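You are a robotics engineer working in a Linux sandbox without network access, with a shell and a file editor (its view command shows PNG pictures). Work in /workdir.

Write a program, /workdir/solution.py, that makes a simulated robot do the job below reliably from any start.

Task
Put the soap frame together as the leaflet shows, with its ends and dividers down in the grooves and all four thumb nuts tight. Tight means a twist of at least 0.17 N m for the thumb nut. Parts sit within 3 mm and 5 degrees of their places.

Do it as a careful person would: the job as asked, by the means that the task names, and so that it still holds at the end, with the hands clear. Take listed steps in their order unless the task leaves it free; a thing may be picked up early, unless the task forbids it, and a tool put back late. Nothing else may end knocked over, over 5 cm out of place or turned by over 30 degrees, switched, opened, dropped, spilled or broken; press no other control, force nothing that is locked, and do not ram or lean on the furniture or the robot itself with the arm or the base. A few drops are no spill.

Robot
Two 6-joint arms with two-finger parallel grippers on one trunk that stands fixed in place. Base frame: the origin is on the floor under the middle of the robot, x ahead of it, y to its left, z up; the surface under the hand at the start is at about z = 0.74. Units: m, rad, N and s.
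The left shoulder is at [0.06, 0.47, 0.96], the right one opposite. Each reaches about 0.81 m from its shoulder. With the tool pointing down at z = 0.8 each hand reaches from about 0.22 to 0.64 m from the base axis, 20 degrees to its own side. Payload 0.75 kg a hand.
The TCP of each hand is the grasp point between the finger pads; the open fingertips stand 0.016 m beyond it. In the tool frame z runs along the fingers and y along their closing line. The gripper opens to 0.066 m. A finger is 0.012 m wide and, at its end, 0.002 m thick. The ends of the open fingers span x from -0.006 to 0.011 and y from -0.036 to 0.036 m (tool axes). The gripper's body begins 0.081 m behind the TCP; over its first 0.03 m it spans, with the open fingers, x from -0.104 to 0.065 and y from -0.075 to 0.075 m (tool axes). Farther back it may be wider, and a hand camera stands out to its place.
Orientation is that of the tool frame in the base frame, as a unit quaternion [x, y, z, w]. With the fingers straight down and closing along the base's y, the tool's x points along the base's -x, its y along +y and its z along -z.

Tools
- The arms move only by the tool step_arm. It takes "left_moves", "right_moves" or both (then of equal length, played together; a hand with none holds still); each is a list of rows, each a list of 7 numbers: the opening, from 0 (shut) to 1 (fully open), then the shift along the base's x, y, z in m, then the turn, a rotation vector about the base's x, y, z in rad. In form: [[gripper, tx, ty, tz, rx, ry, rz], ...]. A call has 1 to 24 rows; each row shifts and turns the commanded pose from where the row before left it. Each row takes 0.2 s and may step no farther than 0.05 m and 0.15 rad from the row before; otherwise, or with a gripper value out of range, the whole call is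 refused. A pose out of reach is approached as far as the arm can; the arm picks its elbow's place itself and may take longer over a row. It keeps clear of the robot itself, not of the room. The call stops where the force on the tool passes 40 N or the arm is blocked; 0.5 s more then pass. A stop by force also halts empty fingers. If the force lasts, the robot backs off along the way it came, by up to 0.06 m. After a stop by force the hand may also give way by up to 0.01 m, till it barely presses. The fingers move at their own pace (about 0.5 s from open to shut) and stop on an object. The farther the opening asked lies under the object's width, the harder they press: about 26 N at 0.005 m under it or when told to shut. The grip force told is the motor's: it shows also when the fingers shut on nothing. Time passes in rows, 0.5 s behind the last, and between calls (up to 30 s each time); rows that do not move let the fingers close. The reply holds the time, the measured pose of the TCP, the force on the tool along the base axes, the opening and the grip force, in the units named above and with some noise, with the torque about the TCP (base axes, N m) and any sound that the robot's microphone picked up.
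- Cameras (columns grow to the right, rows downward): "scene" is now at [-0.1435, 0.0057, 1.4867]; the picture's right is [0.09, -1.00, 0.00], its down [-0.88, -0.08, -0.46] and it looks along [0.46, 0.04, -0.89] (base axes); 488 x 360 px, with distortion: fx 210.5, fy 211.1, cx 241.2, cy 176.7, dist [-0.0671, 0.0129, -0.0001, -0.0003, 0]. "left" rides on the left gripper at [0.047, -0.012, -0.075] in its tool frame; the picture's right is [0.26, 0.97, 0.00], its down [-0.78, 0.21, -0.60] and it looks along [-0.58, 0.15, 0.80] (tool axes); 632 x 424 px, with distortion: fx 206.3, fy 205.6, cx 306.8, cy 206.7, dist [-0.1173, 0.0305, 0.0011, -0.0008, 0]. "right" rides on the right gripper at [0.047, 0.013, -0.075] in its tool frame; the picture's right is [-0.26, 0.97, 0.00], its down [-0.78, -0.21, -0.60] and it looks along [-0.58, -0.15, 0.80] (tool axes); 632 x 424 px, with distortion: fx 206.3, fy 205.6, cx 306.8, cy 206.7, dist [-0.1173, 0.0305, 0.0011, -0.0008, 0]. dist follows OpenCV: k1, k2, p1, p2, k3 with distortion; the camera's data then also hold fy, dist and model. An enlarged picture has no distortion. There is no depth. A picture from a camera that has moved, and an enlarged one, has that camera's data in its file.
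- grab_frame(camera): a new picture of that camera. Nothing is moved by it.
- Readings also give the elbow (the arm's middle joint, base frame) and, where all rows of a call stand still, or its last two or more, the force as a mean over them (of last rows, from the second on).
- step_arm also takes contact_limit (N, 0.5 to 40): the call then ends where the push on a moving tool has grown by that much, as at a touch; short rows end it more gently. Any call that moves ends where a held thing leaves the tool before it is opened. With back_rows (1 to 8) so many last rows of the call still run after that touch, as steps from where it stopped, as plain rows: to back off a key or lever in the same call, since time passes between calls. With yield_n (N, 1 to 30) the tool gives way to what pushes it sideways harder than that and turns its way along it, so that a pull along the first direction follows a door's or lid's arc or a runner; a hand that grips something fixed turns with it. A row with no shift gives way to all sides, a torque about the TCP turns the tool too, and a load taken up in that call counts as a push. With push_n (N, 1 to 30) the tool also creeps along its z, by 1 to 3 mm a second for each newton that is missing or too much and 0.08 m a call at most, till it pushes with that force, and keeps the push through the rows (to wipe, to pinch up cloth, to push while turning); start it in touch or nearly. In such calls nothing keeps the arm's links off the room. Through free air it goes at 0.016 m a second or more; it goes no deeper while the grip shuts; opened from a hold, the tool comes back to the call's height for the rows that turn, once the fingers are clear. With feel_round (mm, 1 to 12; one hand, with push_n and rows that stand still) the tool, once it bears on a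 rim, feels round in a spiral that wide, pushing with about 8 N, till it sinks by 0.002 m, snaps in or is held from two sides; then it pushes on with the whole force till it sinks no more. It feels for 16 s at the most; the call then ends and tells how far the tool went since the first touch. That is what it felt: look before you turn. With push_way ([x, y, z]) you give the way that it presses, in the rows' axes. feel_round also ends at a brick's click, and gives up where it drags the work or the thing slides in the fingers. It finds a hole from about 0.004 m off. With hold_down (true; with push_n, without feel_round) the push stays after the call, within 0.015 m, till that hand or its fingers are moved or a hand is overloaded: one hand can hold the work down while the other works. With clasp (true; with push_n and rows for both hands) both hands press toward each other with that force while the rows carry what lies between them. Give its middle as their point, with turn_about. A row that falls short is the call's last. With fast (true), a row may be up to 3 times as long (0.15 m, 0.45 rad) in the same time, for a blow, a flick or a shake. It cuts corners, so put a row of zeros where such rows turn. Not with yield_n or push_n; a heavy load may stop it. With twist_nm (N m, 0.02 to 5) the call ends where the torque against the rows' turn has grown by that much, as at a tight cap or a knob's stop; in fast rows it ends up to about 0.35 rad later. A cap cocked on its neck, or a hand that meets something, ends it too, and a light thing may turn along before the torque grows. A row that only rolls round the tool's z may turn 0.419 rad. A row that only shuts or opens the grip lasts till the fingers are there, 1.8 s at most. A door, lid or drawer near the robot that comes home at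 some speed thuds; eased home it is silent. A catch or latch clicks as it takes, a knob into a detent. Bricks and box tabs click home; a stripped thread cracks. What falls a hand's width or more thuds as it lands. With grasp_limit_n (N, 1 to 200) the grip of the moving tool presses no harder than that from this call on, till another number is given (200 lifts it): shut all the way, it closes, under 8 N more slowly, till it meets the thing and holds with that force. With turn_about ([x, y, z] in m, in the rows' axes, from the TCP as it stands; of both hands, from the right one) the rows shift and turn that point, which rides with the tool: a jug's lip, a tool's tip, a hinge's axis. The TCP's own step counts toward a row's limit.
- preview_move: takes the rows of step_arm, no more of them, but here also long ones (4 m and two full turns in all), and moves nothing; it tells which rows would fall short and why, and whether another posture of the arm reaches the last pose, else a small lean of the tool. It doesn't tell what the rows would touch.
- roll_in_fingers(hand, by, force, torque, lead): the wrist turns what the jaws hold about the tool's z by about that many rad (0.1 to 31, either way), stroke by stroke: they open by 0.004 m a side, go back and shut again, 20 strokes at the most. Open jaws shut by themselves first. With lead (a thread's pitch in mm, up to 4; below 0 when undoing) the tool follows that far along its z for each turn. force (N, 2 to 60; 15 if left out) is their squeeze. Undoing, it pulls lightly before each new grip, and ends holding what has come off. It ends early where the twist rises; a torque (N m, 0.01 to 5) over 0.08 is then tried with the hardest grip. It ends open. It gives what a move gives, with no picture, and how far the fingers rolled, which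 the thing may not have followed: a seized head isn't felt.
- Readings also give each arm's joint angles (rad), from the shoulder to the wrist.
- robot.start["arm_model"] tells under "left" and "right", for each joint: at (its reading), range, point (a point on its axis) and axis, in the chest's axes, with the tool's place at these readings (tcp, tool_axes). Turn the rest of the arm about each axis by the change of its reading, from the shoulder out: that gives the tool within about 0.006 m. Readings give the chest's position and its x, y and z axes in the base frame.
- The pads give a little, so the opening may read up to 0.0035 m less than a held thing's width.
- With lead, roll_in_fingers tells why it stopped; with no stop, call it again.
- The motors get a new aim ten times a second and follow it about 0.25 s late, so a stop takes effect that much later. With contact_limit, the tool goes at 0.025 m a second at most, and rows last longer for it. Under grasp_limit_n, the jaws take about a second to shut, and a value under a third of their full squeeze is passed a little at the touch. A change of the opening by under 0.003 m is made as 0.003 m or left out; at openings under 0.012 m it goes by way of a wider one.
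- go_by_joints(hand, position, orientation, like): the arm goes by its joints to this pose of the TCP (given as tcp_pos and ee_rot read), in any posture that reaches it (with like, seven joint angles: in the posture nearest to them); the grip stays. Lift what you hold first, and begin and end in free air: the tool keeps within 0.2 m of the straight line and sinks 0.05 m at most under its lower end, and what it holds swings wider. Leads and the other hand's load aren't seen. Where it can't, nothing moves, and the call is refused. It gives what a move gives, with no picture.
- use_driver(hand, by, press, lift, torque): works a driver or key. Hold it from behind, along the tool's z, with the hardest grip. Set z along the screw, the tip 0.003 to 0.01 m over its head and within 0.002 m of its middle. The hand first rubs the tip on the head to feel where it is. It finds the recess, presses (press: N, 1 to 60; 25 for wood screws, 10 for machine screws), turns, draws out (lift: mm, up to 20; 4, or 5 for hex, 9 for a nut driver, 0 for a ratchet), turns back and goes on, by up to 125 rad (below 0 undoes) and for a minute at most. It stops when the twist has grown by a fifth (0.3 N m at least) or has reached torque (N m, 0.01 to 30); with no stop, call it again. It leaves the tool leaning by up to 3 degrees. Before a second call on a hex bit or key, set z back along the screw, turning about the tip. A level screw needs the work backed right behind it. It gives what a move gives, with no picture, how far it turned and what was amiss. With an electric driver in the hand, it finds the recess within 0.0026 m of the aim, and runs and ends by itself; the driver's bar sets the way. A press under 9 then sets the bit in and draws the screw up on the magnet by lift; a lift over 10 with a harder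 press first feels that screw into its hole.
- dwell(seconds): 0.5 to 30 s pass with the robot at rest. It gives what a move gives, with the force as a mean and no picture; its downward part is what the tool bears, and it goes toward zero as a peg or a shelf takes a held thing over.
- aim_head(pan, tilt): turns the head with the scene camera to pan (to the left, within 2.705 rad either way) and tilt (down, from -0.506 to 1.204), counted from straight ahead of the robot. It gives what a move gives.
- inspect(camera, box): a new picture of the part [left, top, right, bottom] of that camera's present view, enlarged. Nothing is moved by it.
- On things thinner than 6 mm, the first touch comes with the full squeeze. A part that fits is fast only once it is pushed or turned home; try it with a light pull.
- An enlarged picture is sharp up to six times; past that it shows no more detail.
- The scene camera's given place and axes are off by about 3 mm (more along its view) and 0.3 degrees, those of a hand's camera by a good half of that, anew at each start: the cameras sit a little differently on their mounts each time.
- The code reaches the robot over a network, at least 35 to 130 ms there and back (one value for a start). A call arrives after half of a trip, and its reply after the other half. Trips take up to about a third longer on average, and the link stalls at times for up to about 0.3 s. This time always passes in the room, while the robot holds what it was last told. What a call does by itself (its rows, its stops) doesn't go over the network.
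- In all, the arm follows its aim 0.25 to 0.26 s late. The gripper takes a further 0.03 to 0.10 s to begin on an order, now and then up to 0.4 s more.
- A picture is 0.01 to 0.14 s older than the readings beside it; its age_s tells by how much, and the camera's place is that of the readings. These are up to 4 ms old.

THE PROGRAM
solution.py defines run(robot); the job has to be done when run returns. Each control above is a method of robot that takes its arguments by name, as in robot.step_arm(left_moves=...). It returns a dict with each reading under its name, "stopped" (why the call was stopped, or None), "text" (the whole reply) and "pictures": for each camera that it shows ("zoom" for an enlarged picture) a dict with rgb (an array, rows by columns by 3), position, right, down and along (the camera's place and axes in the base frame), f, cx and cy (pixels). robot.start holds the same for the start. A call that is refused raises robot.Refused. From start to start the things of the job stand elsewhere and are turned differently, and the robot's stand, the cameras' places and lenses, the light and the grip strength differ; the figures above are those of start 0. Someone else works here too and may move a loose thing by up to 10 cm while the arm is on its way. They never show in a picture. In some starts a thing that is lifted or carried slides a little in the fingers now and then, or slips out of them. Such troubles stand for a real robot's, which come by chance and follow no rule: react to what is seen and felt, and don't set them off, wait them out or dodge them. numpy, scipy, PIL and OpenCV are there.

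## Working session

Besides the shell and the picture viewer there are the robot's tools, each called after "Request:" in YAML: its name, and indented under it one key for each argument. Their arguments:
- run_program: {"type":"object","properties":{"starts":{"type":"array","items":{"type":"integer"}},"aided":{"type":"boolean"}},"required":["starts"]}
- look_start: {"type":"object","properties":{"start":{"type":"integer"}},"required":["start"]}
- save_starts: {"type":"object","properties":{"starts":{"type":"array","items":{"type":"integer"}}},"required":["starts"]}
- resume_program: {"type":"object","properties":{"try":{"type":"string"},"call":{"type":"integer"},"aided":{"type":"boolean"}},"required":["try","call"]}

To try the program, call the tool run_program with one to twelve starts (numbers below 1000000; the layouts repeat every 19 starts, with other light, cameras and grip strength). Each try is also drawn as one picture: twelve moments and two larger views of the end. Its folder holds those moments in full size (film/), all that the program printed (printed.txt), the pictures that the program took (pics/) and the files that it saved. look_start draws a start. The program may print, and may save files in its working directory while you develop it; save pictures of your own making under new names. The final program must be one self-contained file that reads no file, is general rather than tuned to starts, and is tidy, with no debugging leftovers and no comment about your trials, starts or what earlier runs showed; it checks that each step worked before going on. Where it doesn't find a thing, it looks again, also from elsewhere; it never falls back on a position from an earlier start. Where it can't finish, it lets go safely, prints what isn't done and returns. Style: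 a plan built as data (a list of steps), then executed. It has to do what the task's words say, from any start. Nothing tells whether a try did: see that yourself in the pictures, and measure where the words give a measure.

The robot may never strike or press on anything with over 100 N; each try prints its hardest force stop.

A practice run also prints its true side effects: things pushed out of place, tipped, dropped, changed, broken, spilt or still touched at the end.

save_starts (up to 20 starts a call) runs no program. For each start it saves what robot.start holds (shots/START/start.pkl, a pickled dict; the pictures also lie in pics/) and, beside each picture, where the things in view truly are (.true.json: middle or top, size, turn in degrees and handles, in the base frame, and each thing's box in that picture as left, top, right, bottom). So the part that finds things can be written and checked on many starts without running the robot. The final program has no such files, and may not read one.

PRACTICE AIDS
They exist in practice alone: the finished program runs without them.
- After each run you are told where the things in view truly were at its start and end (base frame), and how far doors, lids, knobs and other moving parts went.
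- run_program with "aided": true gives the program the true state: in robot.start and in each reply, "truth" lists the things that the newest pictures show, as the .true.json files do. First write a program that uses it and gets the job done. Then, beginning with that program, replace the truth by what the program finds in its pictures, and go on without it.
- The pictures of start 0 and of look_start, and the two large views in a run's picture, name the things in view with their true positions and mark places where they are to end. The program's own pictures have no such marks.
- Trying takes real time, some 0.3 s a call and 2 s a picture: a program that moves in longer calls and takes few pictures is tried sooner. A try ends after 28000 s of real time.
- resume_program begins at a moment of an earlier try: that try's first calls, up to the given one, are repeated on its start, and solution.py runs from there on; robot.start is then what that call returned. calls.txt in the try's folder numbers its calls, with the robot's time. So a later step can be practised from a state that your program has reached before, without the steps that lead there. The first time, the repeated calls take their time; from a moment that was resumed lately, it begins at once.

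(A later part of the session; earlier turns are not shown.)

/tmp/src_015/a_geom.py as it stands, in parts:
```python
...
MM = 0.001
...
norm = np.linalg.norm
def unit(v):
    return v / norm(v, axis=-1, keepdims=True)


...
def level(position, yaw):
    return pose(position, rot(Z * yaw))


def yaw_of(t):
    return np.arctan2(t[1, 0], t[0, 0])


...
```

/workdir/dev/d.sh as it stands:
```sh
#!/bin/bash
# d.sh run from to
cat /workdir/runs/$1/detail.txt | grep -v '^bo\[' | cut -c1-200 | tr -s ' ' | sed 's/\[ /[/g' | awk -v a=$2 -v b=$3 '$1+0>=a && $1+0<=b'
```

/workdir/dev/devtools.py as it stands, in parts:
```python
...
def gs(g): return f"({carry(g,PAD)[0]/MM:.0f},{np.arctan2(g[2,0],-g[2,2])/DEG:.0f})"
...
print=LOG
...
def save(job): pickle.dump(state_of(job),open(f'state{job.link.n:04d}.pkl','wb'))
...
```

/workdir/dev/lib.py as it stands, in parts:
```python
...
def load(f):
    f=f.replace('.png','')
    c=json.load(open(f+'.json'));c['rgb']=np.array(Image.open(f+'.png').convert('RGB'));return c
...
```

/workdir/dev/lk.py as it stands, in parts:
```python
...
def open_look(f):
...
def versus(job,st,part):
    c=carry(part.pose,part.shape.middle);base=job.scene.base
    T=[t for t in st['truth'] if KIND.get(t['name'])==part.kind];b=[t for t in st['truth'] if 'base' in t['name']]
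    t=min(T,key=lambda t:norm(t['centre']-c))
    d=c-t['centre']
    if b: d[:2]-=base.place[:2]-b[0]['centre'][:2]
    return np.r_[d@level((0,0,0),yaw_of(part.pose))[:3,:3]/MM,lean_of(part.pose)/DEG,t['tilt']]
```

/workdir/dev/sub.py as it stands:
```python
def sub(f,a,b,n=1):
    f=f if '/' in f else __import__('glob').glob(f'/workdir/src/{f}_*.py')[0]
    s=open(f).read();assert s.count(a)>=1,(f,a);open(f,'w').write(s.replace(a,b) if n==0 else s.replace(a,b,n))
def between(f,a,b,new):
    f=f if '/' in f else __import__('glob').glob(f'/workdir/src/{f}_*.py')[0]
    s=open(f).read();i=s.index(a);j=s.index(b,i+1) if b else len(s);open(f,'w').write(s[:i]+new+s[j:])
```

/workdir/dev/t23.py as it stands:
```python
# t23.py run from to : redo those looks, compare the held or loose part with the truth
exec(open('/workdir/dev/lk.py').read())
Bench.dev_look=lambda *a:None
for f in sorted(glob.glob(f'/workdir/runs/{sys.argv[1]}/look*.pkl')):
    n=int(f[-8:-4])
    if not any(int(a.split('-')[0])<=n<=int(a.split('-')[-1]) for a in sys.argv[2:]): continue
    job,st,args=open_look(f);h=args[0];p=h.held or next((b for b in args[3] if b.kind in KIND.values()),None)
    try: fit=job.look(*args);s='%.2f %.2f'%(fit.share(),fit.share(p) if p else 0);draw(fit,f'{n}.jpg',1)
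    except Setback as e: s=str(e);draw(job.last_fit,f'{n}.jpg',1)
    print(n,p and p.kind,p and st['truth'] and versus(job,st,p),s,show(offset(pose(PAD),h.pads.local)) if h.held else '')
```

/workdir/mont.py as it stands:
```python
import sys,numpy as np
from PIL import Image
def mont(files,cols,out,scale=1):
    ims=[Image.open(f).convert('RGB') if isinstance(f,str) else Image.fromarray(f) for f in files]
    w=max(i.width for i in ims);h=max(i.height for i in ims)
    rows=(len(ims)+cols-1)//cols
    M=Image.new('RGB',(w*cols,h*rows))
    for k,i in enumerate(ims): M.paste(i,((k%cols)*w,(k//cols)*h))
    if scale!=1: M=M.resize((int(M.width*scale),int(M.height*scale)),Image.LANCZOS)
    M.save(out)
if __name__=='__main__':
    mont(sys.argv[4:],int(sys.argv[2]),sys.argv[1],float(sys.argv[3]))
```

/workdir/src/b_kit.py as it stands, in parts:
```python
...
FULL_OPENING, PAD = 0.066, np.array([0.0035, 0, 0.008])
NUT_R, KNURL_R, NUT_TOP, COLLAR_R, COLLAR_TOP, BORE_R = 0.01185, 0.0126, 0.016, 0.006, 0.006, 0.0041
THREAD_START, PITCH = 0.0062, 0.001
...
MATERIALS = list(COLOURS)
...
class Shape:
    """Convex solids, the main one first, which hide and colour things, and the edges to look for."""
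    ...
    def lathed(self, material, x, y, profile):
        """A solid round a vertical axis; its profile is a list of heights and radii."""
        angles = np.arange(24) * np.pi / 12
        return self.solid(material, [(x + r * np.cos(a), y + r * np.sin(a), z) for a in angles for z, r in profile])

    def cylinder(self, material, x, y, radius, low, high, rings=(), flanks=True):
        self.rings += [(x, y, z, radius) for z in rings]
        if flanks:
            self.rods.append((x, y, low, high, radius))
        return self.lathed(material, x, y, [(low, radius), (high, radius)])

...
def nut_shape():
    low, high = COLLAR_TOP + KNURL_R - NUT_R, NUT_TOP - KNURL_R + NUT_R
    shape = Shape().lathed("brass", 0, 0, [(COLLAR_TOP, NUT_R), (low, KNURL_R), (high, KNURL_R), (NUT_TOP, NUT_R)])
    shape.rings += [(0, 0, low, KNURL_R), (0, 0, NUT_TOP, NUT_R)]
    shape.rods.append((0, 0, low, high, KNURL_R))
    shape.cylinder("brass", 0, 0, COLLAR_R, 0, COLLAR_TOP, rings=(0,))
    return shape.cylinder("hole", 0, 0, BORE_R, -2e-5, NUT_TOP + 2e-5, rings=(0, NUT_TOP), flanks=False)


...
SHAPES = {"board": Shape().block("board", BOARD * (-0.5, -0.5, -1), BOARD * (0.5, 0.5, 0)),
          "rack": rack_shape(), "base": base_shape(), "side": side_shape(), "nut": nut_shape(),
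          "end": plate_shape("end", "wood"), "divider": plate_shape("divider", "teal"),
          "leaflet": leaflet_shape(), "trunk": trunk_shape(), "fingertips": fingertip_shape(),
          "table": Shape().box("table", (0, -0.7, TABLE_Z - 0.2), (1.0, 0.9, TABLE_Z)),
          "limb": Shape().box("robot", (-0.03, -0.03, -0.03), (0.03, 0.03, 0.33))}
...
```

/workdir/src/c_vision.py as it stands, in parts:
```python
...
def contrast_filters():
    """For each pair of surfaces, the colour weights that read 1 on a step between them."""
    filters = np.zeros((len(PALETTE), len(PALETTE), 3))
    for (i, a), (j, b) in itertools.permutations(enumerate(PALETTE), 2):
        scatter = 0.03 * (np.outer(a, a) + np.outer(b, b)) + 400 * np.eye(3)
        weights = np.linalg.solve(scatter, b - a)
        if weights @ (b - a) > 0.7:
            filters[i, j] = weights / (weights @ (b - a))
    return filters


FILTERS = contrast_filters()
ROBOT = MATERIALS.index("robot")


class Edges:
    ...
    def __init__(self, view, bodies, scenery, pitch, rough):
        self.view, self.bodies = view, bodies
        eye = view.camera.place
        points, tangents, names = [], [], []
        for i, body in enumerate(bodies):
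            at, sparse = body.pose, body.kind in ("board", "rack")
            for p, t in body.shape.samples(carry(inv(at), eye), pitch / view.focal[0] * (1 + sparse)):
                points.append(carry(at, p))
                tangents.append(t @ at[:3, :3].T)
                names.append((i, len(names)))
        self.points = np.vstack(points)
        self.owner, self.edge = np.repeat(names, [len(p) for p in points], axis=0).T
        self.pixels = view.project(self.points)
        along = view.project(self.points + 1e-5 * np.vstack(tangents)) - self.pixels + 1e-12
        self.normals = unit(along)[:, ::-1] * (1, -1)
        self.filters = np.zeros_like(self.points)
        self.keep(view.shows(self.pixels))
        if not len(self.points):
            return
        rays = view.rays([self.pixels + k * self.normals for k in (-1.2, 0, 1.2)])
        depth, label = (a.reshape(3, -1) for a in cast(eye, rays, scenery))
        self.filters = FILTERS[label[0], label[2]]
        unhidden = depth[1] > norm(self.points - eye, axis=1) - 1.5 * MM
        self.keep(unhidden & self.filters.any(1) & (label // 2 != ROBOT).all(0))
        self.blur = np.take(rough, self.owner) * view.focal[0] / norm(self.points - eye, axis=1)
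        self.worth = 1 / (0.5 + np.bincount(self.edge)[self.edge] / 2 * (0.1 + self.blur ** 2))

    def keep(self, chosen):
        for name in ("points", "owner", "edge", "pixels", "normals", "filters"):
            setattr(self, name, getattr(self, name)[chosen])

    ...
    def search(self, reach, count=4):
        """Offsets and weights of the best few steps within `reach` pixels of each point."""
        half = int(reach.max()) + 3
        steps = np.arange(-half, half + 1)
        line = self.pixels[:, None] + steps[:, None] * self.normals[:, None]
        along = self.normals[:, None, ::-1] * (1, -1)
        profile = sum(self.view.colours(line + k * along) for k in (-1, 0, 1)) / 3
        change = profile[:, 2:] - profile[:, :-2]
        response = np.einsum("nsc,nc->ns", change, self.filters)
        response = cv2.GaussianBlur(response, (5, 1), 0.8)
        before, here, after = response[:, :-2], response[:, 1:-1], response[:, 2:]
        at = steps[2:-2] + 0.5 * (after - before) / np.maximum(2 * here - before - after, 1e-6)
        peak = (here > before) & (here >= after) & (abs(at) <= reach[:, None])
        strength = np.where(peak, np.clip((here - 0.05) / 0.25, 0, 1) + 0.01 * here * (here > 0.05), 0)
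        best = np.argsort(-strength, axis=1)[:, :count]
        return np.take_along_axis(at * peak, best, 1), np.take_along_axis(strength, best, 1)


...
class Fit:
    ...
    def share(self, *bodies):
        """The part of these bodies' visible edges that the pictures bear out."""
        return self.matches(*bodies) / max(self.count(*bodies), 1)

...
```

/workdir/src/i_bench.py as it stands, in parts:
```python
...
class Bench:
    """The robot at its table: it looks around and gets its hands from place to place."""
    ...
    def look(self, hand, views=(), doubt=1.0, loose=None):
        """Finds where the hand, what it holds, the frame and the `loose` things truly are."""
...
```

```bash
cd /workdir && export OMP_NUM_THREADS=1; cat dev/lib.py; cp -r src /tmp/src_018; python3 - <<'E'
exec(open('/workdir/dev/sub.py').read())
sub('b','0.01185, 0.0126, 0.016, 0.006, 0.006, 0.0041','0.01185, 0.0124, 0.016, 0.0078, 0.0047, 0.0033')
E
cat > dev/t26.py <<'E'
# held nuts against the truth
exec(open('/workdir/dev/lk.py').read())
Bench.dev_look=lambda *a:None
if len(sys.argv)>1: exec(sys.argv[1])
rows=[];last=None
for f in sorted(glob.glob('/workdir/runs/018_*/look*.pkl')):
    st=pickle.load(open(f,'rb'));held=st['B'][st['hand']]['held']
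    if not held or held[1]<11: continue
    key=(f.split('/')[-2],held);k=k+1 if key==last else 0;last=key
    if k not in (1,2): continue
    job,st,args=open_look(f);h=args[0];p=h.held;p.shape=SHAPES['nut']
    try:
        fit=job.look(args[0],args[1],1,args[3]);fit=job.look(*args)
    except Setback as e: print(f,e);continue
    e=versus(job,st,p);d=level((0,0,0),yaw_of(p.pose))[:3,:3]@e[:3];u=unit((p.place-h.eye.camera.place)*(1,1,0))
    rows.append([float(gs(h.grasp).split(',')[1][:-1]),d@u,d@np.cross(Z,u),d[2],e[3],e[4],100*fit.share(p),int(f.split('start')[1].split('/')[0]),int(f[-8:-4])])
rows=np.array(sorted(rows));print(rows[::2]);print(rows.mean(0),rows.std(0))
E
time python3 dev/t26.py
```

```text
import glob,json,pickle,sys,time
from PIL import Image
sys.path.insert(0,'/workdir')
from mont import mont
for f in sorted(glob.glob('/workdir/src/[a-y]_*.py')): exec(compile(open(f).read(),f,'exec'))
np.set_printoptions(precision=2,suppress=True,linewidth=200)
def load(f):
    f=f.replace('.png','')
    c=json.load(open(f+'.json'));c['rgb']=np.array(Image.open(f+'.png').convert('RGB'));return c
def show(t): return np.r_[t[:3]/MM,t[3:]/DEG]
def draw(fit,k=2):
    out=[];i=0
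    for e in fit.sets:
        im=cv2.resize(e.view.rgb.clip(0,255).astype('u1'),None,fx=k,fy=k,interpolation=cv2.INTER_CUBIC)
        for p in e.pixels:
            cv2.circle(im,tuple(int(v) for v in ((p+0.5)*k-0.5)*16),16,(0,255,0) if fit.matched[i] else (255,0,0),-1,cv2.LINE_AA,4);i+=1
        out.append(im)
    return out
KIND={'studded frame base':'base','grooved side':'side','end board':'end','divider':'divider','thumb nut':'nut','soap frame work board':'board'}
def truth_bodies(s):
    T={}
    for c in ['scene','left','right']:
        for t in json.load(open(f'/workdir/shots/{s%19}/pics/000_{c}.true.json'))['things']: T[(t['name'],tuple(t['centre']))]=t
    B=[]
    for t in T.values():
        k=KIND.get(t['name'])
        if k: B.append(Body(k,level([*t['centre'][:2],BOARD_Z if k=='board' else t['foot_top_z'][0]],(t['yaw']+(90 if k in('end','divider') else 0))*DEG)))
    return B
[[ -55.    -5.2   -1.     1.5    4.2    2.    78.    17.   582. ]
 [ -44.    -1.3   -0.3    0.2    1.2    3.    87.5    9.  1164. ]
 [ -40.     0.7   -0.6   -0.9    0.4    2.    90.9    4.   948. ]
 [ -39.     0.6    1.     0.4    0.6    1.    79.5    6.   963. ]
 [ -33.    -0.     1.1   -0.4    1.5    2.    87.5    4.   704. ]
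 [ -32.     1.    -0.1   -0.1    2.7    2.    87.8    4.   694. ]
 [ -30.     2.     0.8   -0.9    2.6    2.    80.1    4.  1460. ]
 [ -18.    -0.    -0.3    0.4    1.6    1.    83.8   12.  1252. ]
 [ -18.     0.2   -0.4    0.8    0.9    1.    81.5   12.  1256. ]
 [ -18.     0.7   -0.4    0.3    0.3    1.    77.    12.   610. ]
 [ -16.    -0.1    0.1   -0.     0.6    2.    86.8   12.   448. ]
 [  -7.    -0.2   -0.1    0.4    2.4    1.    84.     0.   655. ]
 [  -6.     0.1    0.    -0.3    4.2    1.    88.5    0.   651. ]
 [  -5.     0.1    0.3   -0.4    4.     1.    82.8   17.   416. ]
 [   0.     0.4   -0.7   -0.7    1.5    2.    83.3    4.   512. ]
 [   2.    -0.2   -0.4   -0.2    1.6    3.    88.5    9.  1341. ]
 [   3.     0.1   -1.2    0.7    3.1    0.    89.     9.   988. ]
 [   4.     0.4   -0.1   -0.3    2.1    4.    77.2    6.   824. ]
 [   5.    -0.8   -0.6    0.8    4.2    2.    67.6    6.   425. ]
 [   8.    -0.6   -0.5    1.8    4.1    4.    74.6    0.   448. ]
 [  15.     0.2    0.4   -0.4    0.1    5.    77.8    0.   835. ]
 [  18.    -0.5    0.5   -0.2    1.     2.    81.8    6.   590. ]
 [  21.     0.2   -0.8    3.6    0.6    3.    74.8    9.   810. ]]
[-11.9   0.1  -0.1   0.2   2.4   2.   82.3   7.6 810.9] [ 20.8   1.1   0.6   1.    1.6   1.1   6.4   5.3 294.8]
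real	1m21.926s
user	1m16.923s
sys	0m1.524s
```

```bash
cd /workdir && export OMP_NUM_THREADS=1; python3 dev/t26.py "SHAPES['nut'].rings=SHAPES['nut'].rings[:3]" > /tmp/o1 & python3 dev/t23.py 018_start0 651 ; python3 dev/t23.py 018_start17 582;  python3 dev/t23.py 018_start9 810; wait; cat /tmp/o1; cd /tmp/lk; python3 -c "
from PIL import Image;import numpy as np
I=[np.array(Image.open(f'{n}.jpg')) for n in (651,582,810)]
Image.fromarray(np.vstack([np.hstack([i[:424,632:],i[424:,:632]]) for i in I])).save('/tmp/a.png')"
```

```text
651 nut [-0.9 -0.5  0.7  4.1  1. ] 0.97 0.89 [-0.5  0.1  1.   0.2 -3.7 -0. ]
582 nut [-5.8 -0.3  1.5  4.2  2. ] 0.78 0.75 [ 0.7  0.1 -4.7 -0.4  4.3  0.5]
810 nut [-0.5 -0.6  3.7  1.3  3. ] 0.95 0.81 [ 2.2  0.  -3.5  0.3 -1.8  0.1]
[[ -53.    -4.5   -1.     1.2    3.5    2.    90.4   17.   582. ]
 [ -43.    -2.    -0.8   -0.9    0.2    3.    91.1    9.  1164. ]
 [ -41.    -0.5   -0.6   -0.3    1.7    2.   100.     4.   948. ]
 [ -41.     0.2    1.7    0.1    4.1    3.    86.4    6.   975. ]
 [ -33.    -0.2    1.1   -0.2    1.4    2.    90.     4.   704. ]
 [ -32.    -0.3   -0.3   -0.5    2.6    3.    84.1   12.   772. ]
 [ -31.     1.3    0.9   -0.1    2.4    2.    85.     4.  1460. ]
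 [ -20.    -0.3    0.1    0.5    3.2    2.    91.5   12.   448. ]
 [ -19.    -0.1   -0.2    0.5    1.5    1.    84.3   12.  1252. ]
 [ -19.     0.1   -0.5    0.6    0.9    1.    99.2    0.  1017. ]
 [ -18.     0.1   -0.3    1.1    0.3    1.    79.3   12.  1256. ]
 [  -9.    -1.2   -0.3    1.3    6.     2.    82.5    9.  1345. ]
 [  -8.     0.3    0.3    0.     1.1    1.    85.5   17.   886. ]
 [  -8.     0.5    0.2    0.2    2.9    2.    85.3   17.   882. ]
 [  -7.    -0.     0.1   -0.2    3.1    1.    92.6    0.   651. ]
 [  -4.    -0.1    0.5    0.6    6.6    4.    69.3    6.   418. ]
 [  -2.     0.4   -0.8   -0.6    1.5    2.    88.1    4.   512. ]
 [   1.     0.4    0.    -0.2    0.6    4.    71.2    6.   824. ]
 [   2.    -0.2   -0.5   -0.2    1.9    3.    83.5    9.  1341. ]
 [   6.     0.4   -0.7   -0.2    2.4    4.    69.9    0.   448. ]
 [  14.     0.7   -0.2   -0.7    3.9    0.    82.7    0.   831. ]
 [  18.    -0.5    0.6   -0.     0.8    2.    87.5    6.   590. ]
 [  20.     0.2   -0.7    3.2    0.2    3.    76.9    9.   810. ]]
[-13.7  -0.   -0.    0.3   2.1   2.   84.3   7.6 810.9] [ 19.9   1.    0.6   0.8   1.4   1.1   9.4   5.3 294.8]
```

View /tmp/a.png

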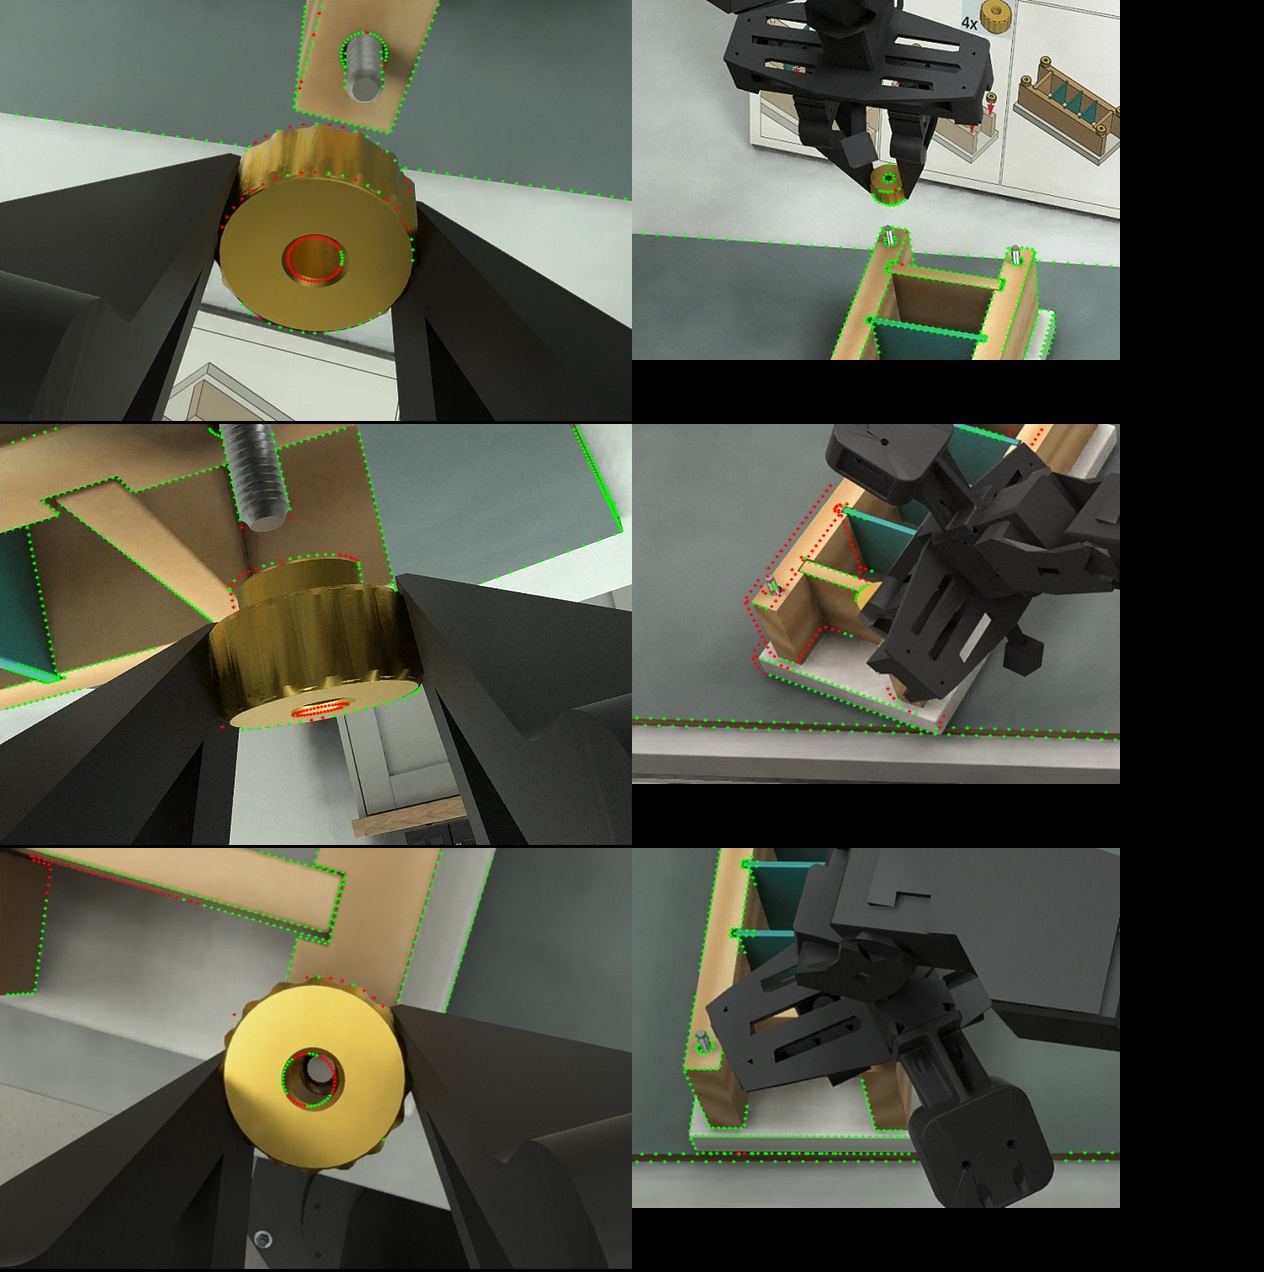

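```bash
cd /workdir && export OMP_NUM_THREADS=1; python3 - <<'E'
exec(open('/workdir/dev/sub.py').read())
sub('b','0.01185, 0.0124, 0.016, 0.0078, 0.0047, 0.0033','0.01185, 0.0124, 0.016, 0.0078, 0.0052, 0.0041')
between('b','    low, high = COLLAR_TOP + KNURL_R','    shape.cylinder("brass", 0, 0, COLLAR_R','''    profile = [(COLLAR_TOP, KNURL_R), (NUT_TOP - 0.8 * MM, KNURL_R), (NUT_TOP, NUT_R)]
    shape = Shape().lathed("brass", 0, 0, profile)
    shape.rings += [(0, 0, COLLAR_TOP, KNURL_R), (0, 0, NUT_TOP, NUT_R)]
    shape.rods.append((0, 0, COLLAR_TOP, NUT_TOP - MM, KNURL_R))
''')
sub('c','''        weights = np.linalg.solve(scatter, b - a)
''','''        scatter += 1e5 * (ROBOT in (i // 2, j // 2))
        weights = np.linalg.solve(scatter, b - a)
''')
sub('c','''    """For each pair of surfaces, the colour weights that read 1 on a step between them."""''','''    """For each pair of surfaces, the colour weights that read 1 on a step between them.  The
    robot's outline is only roughly known, so it counts as any grey."""''')
sub('c','''FILTERS = contrast_filters()
ROBOT = MATERIALS.index("robot")
''','''ROBOT, SHINY = MATERIALS.index("robot"), (MATERIALS.index("brass"), MATERIALS.index("hole"))
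FILTERS = contrast_filters()
''')
sub('c','''        self.filters = np.zeros_like(self.points)
''','''        self.labels = np.zeros((len(self.points), 2), int)
''')
between('c','        self.filters = FILTERS[label[0]','        self.blur =','''        self.labels = label[::2].T
        hidden = depth < norm(self.points - eye, axis=1) - 1.5 * MM
        self.keep(~hidden[1] & ~(hidden & (label // 2 == ROBOT)).any(0) & FILTERS[label[0], label[2]].any(1))
''')
sub('c','"normals", "filters"):','"normals", "labels"):')
sub('c','''change, self.filters)
        response = cv2.GaussianBlur(response, (5, 1), 0.8)
''','''change, FILTERS[tuple(self.labels.T)])
        response = cv2.GaussianBlur(response, (5, 1), 0.8)
        response = np.where(np.isin(self.labels // 2, SHINY).all(1, keepdims=True), abs(response), response)
''')
E
python3 dev/t26.py > /tmp/o1 & python3 dev/t23.py 018_start0 651 ; python3 dev/t23.py 018_start6 425;  python3 dev/t23.py 018_start9 810; wait; cat /tmp/o1; cd /tmp/lk; python3 -c "
from PIL import Image;import numpy as np
I=[np.array(Image.open(f'{n}.jpg')) for n in (651,425,810)]
Image.fromarray(np.hstack([i[60:380,632+140:632+500] for i in I])).save('/tmp/a.png')"
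```

```text
651 nut [-0.8 -0.4  0.6  2.8  1. ] 0.96 0.90 [-0.7  0.2  1.1  0.  -2.3 -0. ]
425 nut [-0.5 -0.6  0.7  1.   2. ] 0.93 0.76 [ 1.   0.1 -0.8  0.2  0.7  0.4]
810 nut [-0.2 -0.7  0.5  1.   3. ] 0.95 0.92 [ 0.7  0.  -0.6  0.2  0.6  0.1]
[[ -51.    -1.5   -0.2   -0.1    0.9    1.    76.3   17.   575. ]
 [ -41.    -0.9    0.2    0.3    3.2    3.    92.7    9.  1170. ]
 [ -41.     0.1   -0.9    0.1    1.3    2.    89.8    4.   956. ]
 [ -40.    -0.6   -0.2    0.8    3.2    3.    92.5    9.  1164. ]
 [ -34.    -0.3    1.1   -0.1    1.3    2.    86.7    4.   704. ]
 [ -32.    -0.3   -0.3   -0.5    2.6    3.    83.1   12.   772. ]
 [ -31.     1.9    1.1   -0.4    2.2    2.    83.8    4.  1469. ]
 [ -18.    -0.4    0.2    0.6    1.     2.    88.9   12.   448. ]
 [ -18.     0.    -0.4    1.1    0.6    1.    91.2   12.  1256. ]
 [ -18.     0.2   -0.8    0.4    1.1    1.    94.6    0.  1017. ]
 [ -18.     0.5   -0.2    0.5    0.7    1.    82.6   12.   610. ]
 [  -9.     0.2    0.1    0.     1.     1.    84.1    0.   655. ]
 [  -9.     0.8    0.3   -0.1    2.3    2.    91.7   17.   882. ]
 [  -8.     1.4    0.     0.6    2.7    2.    90.6    9.   961. ]
 [  -1.     0.    -1.1   -0.1    1.7    3.    87.7    4.   520. ]
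 [  -1.     0.4    0.1   -0.2    2.5    4.    81.3    6.   824. ]
 [  -1.     1.6    0.7    0.1    1.2    2.    94.9    0.  1041. ]
 [  -0.    -0.5   -0.2    0.6    2.5    2.    82.5    9.  1345. ]
 [   0.     0.1    0.3    0.2    2.4    4.    82.4    6.   418. ]
 [   2.     0.    -0.4    0.2    2.5    4.    78.4    0.   448. ]
 [  11.     0.5   -0.1   -0.4    0.4    0.    87.3    0.   831. ]
 [  17.    -0.5    0.6   -0.1    0.6    2.    92.1    6.   590. ]
 [  19.     0.3    0.1    1.1    1.7    2.    92.2    9.   798. ]]
[-13.6   0.2  -0.    0.1   1.6   2.   86.8   7.6 810.9] [ 19.3   0.6   0.6   0.5   0.8   1.1   5.5   5.3 294.8]
```

View /tmp/a.png

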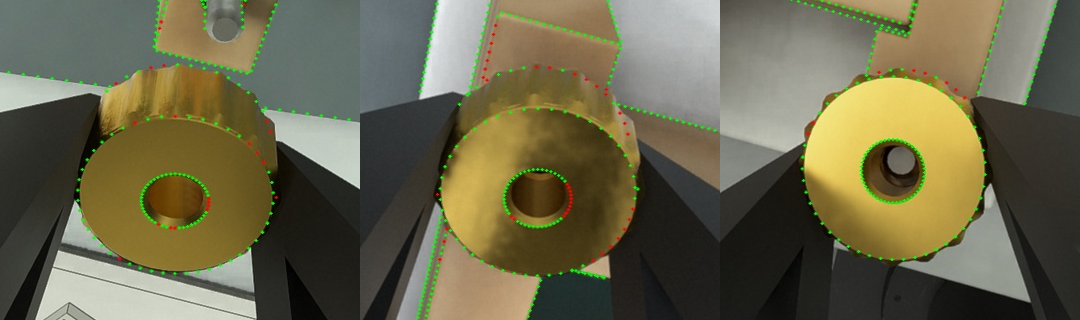

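```bash
cd /workdir && export OMP_NUM_THREADS=1; python3 dev/sum.py 018 30 | cut -c1-150; python3 dev/t23.py 018_start4 325 377; python3 dev/t23.py 018_start9 382 947 1373; python3 dev/t23.py 018_start12 291; python3 dev/t23.py 018_start0 624 1002;  python3 dev/t23.py 018_start17 685; python3 dev/t23.py 018_start6 763
```

```text
018_start0 1s:pic1 2s:pic2 3e:Spi 4e:pi 5d:phi 6d:phi 7d:phi 8n:pi 9T:s8/0.37 10n:p_ppi 11T:s8/0.4 12n:p_pi 13T:s8/0.27 14n:p__pi 15T:s8/0.32
     624 place second nut: the nut is not seen where it was thought to be
     1002 place fourth nut: the base is no longer seen where it was
018_start4 1s:pi 2s:pic1 3e:pi 4e:pi 5d:phi 6d:phipipi 7d:phi 8n:pi 9T:s8/0.4 10n:piic8 11T:s8/0.3 12n:piiiic31 13T:s9/0.39 14n:piiic17 15T:s8/0.3
     325 place second divider: the divider is not down in its seat
     377 place second divider: the divider is not down in its seat
     752 place second nut: the nut does not enter its seat
     1015 place third nut: the nut does not enter its seat
     1109 place third nut: the nut does not enter its seat
     1188 place third nut: the nut does not enter its seat
     1392 screw_down third nut: the left arm was stopped: stopped in row 1 (left hand): the held thing left the tool; the commanded pos
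     1530 place fourth nut: the nut does not enter its seat
     1616 place fourth nut: the nut does not enter its seat
018_start6 1s:pi 2s:pi 3e:Spi 4e:pi 5d:phic1 6d:phi 7d:phi 8n:pi 9T:s8/0.36 10n:pic1 11T:s9/0.32 12n:pp_pi 13T:s8/0.3 14n:pi 15T:s8/0.31
     763 place third nut: the left camera shows other things than expected
018_start9 1s:pic4 2s:pphhic1 3e:Spi 4e:phi 5d:pipipipi 6d:phipic2 7d:phipi 8n:pi 9T:s8/0.39 10n:p__pi 11T:s8/0.37 12n:pi 13T:s9/0.32 14n:p_pipic3 15T
     126 place second side: the left arm was stopped: stopped in row 4 (left hand): the held thing left the tool; the commanded pose is
     382 place first divider: the divider is not down in its seat
     434 place first divider: the divider is not down in its seat
     484 place first divider: the divider is not down in its seat
     596 place second divider: the divider is not down in its seat
     720 place third divider: the divider is not down in its seat
     947 place second nut: the base is no longer seen where it was
     1373 place fourth nut: the nut is not seen where it was thought to be
     1458 screw_down fourth nut: the left fingers shut to 5.0 mm, which does not fit the nut
     1481 screw_down fourth nut: the left fingers shut to 5.0 mm, which does not fit the nut
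     1503 screw_down fourth nut: the left fingers shut to 5.0 mm, which does not fit the nut
     1526 screw_down fourth nut: the left fingers shut to 5.0 mm, which does not fit the nut
     1547 screw_down fourth nut: the left fingers shut to 5.0 mm, which does not fit the nut
     1572 screw_down fourth nut: the left fingers shut to 5.0 mm, which does not fit the nut
018_start12 1s:pic1 2s:pi 3e:pi 4e:pi 5d:pi 6d:phipic1 7d:phi 8n:pi 9T:s8/0.4 10n:pi 11T:s8/0.39 12n:piiiic24 13T:s8/0.32 14n:p_pi 15T:s8/0.34
     291 place second divider: the divider is not down in its seat
     857 place third nut: the nut does not enter its seat
     963 place third nut: the nut does not enter its seat
     1052 place third nut: the nut does not enter its seat
018_start17 1s:pi 2s:pic1 3e:pi 4e:pi 5d:phi 6d:phi 7d:phi 8n:Spi 9T:s8/0.25 10n:pi_ppic8 11T:s8/0.33 12n:p_pi 13T:SSSSSS
     385 place first nut: the left arm was stopped: stopped in row 1 (left hand): the force on the tool passed its limit at 58 N (the r
     659 place second nut: the nut does not enter its seat
     685 place second nut: the nut is not seen where it was thought to be
     906 screw_down third nut: the left arm was stopped: stopped in row 1 (left hand): the force on the tool passed its limit at 50 N (
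     921 screw_down third nut: the left arm was stopped: stopped in row 1 (left hand): the force on the tool passed its limit at 54 N (
     936 screw_down third nut: the left arm was stopped: stopped in row 1 (left hand): the force on the tool passed its limit at 57 N (
     951 screw_down third nut: the left arm was stopped: stopped in row 1 (left hand): the force on the tool passed its limit at 63 N (
     966 screw_down third nut: the left arm was stopped: stopped in row 1 (left hand): the force on the tool passed its limit at 47 N (
     981 screw_down third nut: the left arm was stopped: stopped in row 1 (left hand): the force on the tool passed its limit at 49 N (
325 divider [0.3 2.1 0.9 5.2 0. ] 0.91 0.90 
377 divider [1.4 2.8 0.  5.  0. ] 0.93 0.91 
382 divider [-2.2  2.6  1.4  3.9  0. ] 0.92 0.71 
947 nut [ 2.5  4.3 -0.2  2.9  3. ] the base is no longer seen where it was [-1.7 -0.1  1.6 -0.5 -2.7  0.3]
1373 nut [-0.1 -1.1  0.7  1.   0. ] 0.62 0.56 
291 divider [0.  2.  0.3 4.9 0. ] 0.91 0.88 
624 nut [-12.7  79.4  -0.8   0.9   0. ] the nut is not seen where it was thought to be 
1002 nut [ 0.7 -2.3 -1.3  2.2  2. ] the base is no longer seen where it was [-1.8  0.   3.   0.7 -2.3 -0.3]
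685 nut [ 1.5 -0.2 -0.8  1.2  0. ] 0.97 0.96 
763 nut [7.  1.7 2.7 2.5 0. ] the left camera shows other things than expected 
```

View /tmp/lk/325.jpg

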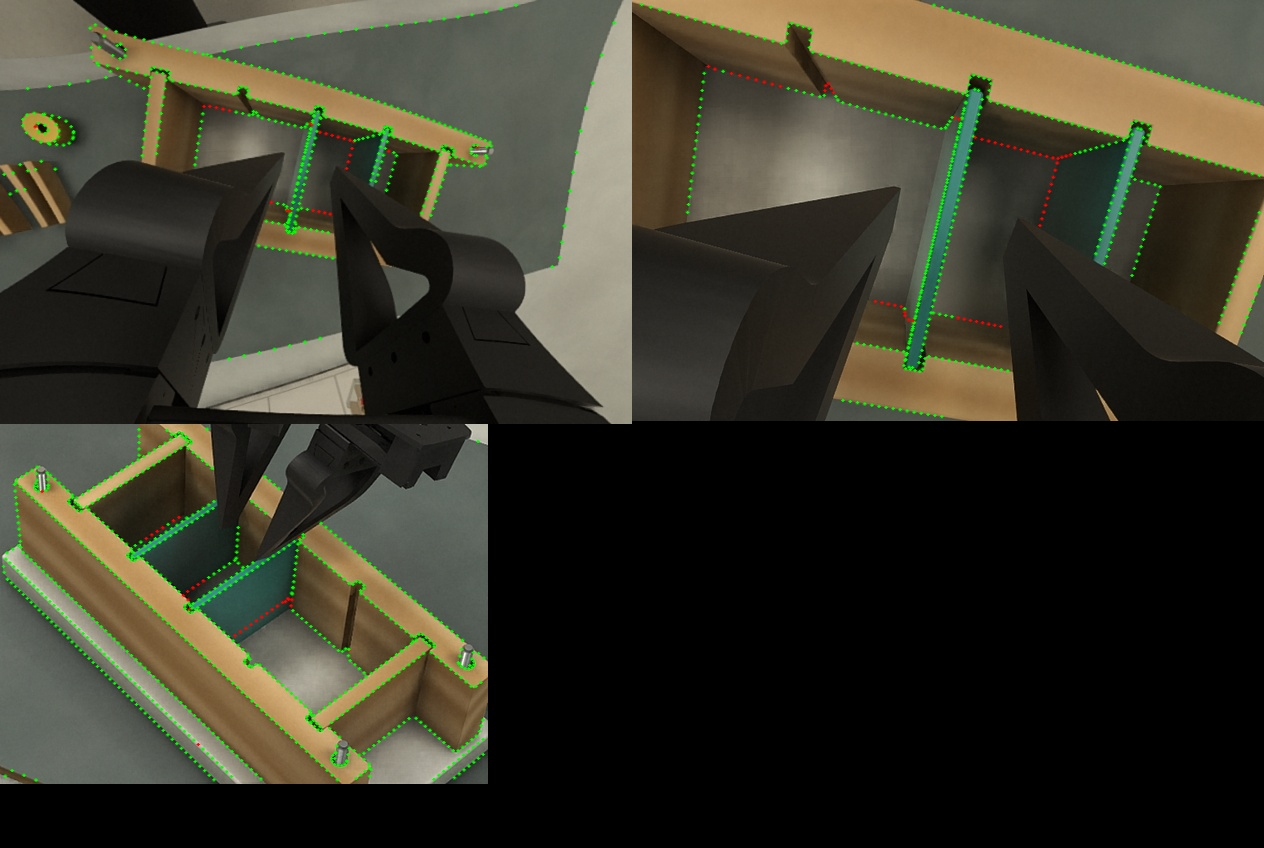

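```bash
cd /tmp/lk; python3 -c "
from PIL import Image;import numpy as np
I=[np.array(Image.open(f'{n}.jpg')) for n in (947,1002,624,763,1373)]
im=Image.fromarray(np.vstack([np.hstack([i[:424],i[424:,:488]]) for i in I]));im.resize((im.width*3//4,im.height*3//4),Image.LANCZOS).save('/tmp/a.jpg',quality=90)"; cd /workdir; dev/d.sh 018_start9 915 950; dev/d.sh 018_start0 590 640; dev/d.sh 018_start6 750 770; dev/d.sh 018_start9 1330 1380
```

```text
916 settled in 3 [0.5 0.3 0.4 -0.1 -0. 0.3] nut z 0.55 T[0.27, 0.13, 0.837]165,0
922 q6 2.22 twist 0.26 T[0.269, 0.132, 0.837]146,0
925 q6 2.16 twist 0.39 T[0.269, 0.132, 0.837]145,0
929 t930 pick right 14 (-0,-10)
934 look r derr [1.1 1.5 -1. -1.2 -1.8 -0.5] sh 0.91 nut:0.91
938 look r derr [-0.2 -1.2 1.4 0.8 -0. 0.1] sh 0.90 nut:0.88
943 t951 set_down right 13 (2,-10)
947 look r derr [-9.2 -3.1 0.6 0.2 -0.6 -0.2] sh 0.38
947 place second nut: the base is no longer seen where it was
592 look r derr [-0.6 6.2 -7.3 -0.7 -1. 0.2] sh 0.92 nut:0.78
596 look r derr [-0.2 0.3 -1. -0.1 -0.1 -0.1] sh 0.93 nut:0.88
605 t626 set_down right 13 (-1,11)
609 look r derr [0.3 -1.3 4.6 0.4 0.5 0.2] sh 0.94
614 t637 pick left 1 (0,0)
620 look l derr [-3.2 0.6 -0.9 0.4 -0.1 -0.4] sh 0.89 nut:0.97
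624 place second nut: the nut is not seen where it was thought to be
633 survey lost [] leaflet [763.4 144.2] -100
633 t0 pick left 2 (-0,-10)
638 look l derr [0.2 -0. 0.6 0.1 0.2 0.6] sh 0.87 nut:0.87
752 t779 pick left 6 (1,30)
759 look l derr [-8.8 -3.3 0.8 -0.7 0.3 -2.3] sh 0.62 nut:0.88
763 look l derr [-1.3 -0.1 1.5 0.3 -0.1 0.2] sh 0.48 nut:0.88
763 place third nut: the left camera shows other things than expected
1330 look l derr [0.2 -0.5 1.2 -0.1 0.3 -0.4] sh 0.74 nut:0.88
1337 t1391 insert left 1 (1,-0)
1341 look l derr [5.1 -9.3 4.2 0. 0.3 2.4] sh 0.67
1345 look l derr [-1.1 -0.4 -0.5 -0.2 -0. -0.5] sh 0.61
1351 settled in 5 [1. -0.6 16.3 -0. -0.9 0.9] sunk [1.7 -0.6 13.1 0.1 -0.8 0.9]
1351 CAUGHT
1356 look l derr [0.6 0.2 0.7 -0.1 0.2 0. ] sh 0.62
1363 settled in 6 [0.3 0. 15.8 -0.2 -0.1 -0.2] sunk [-0.6 -0.2 8.9 0. 0.2 -0.2]
1366 look l derr [-0.3 0. -0.5 -0. -0. -0.1] sh 0.60
1366 seen [-0.8 -0.2 7.9 0.1 0.9 -0.3]
1373 place fourth nut: the nut is not seen where it was thought to be
```

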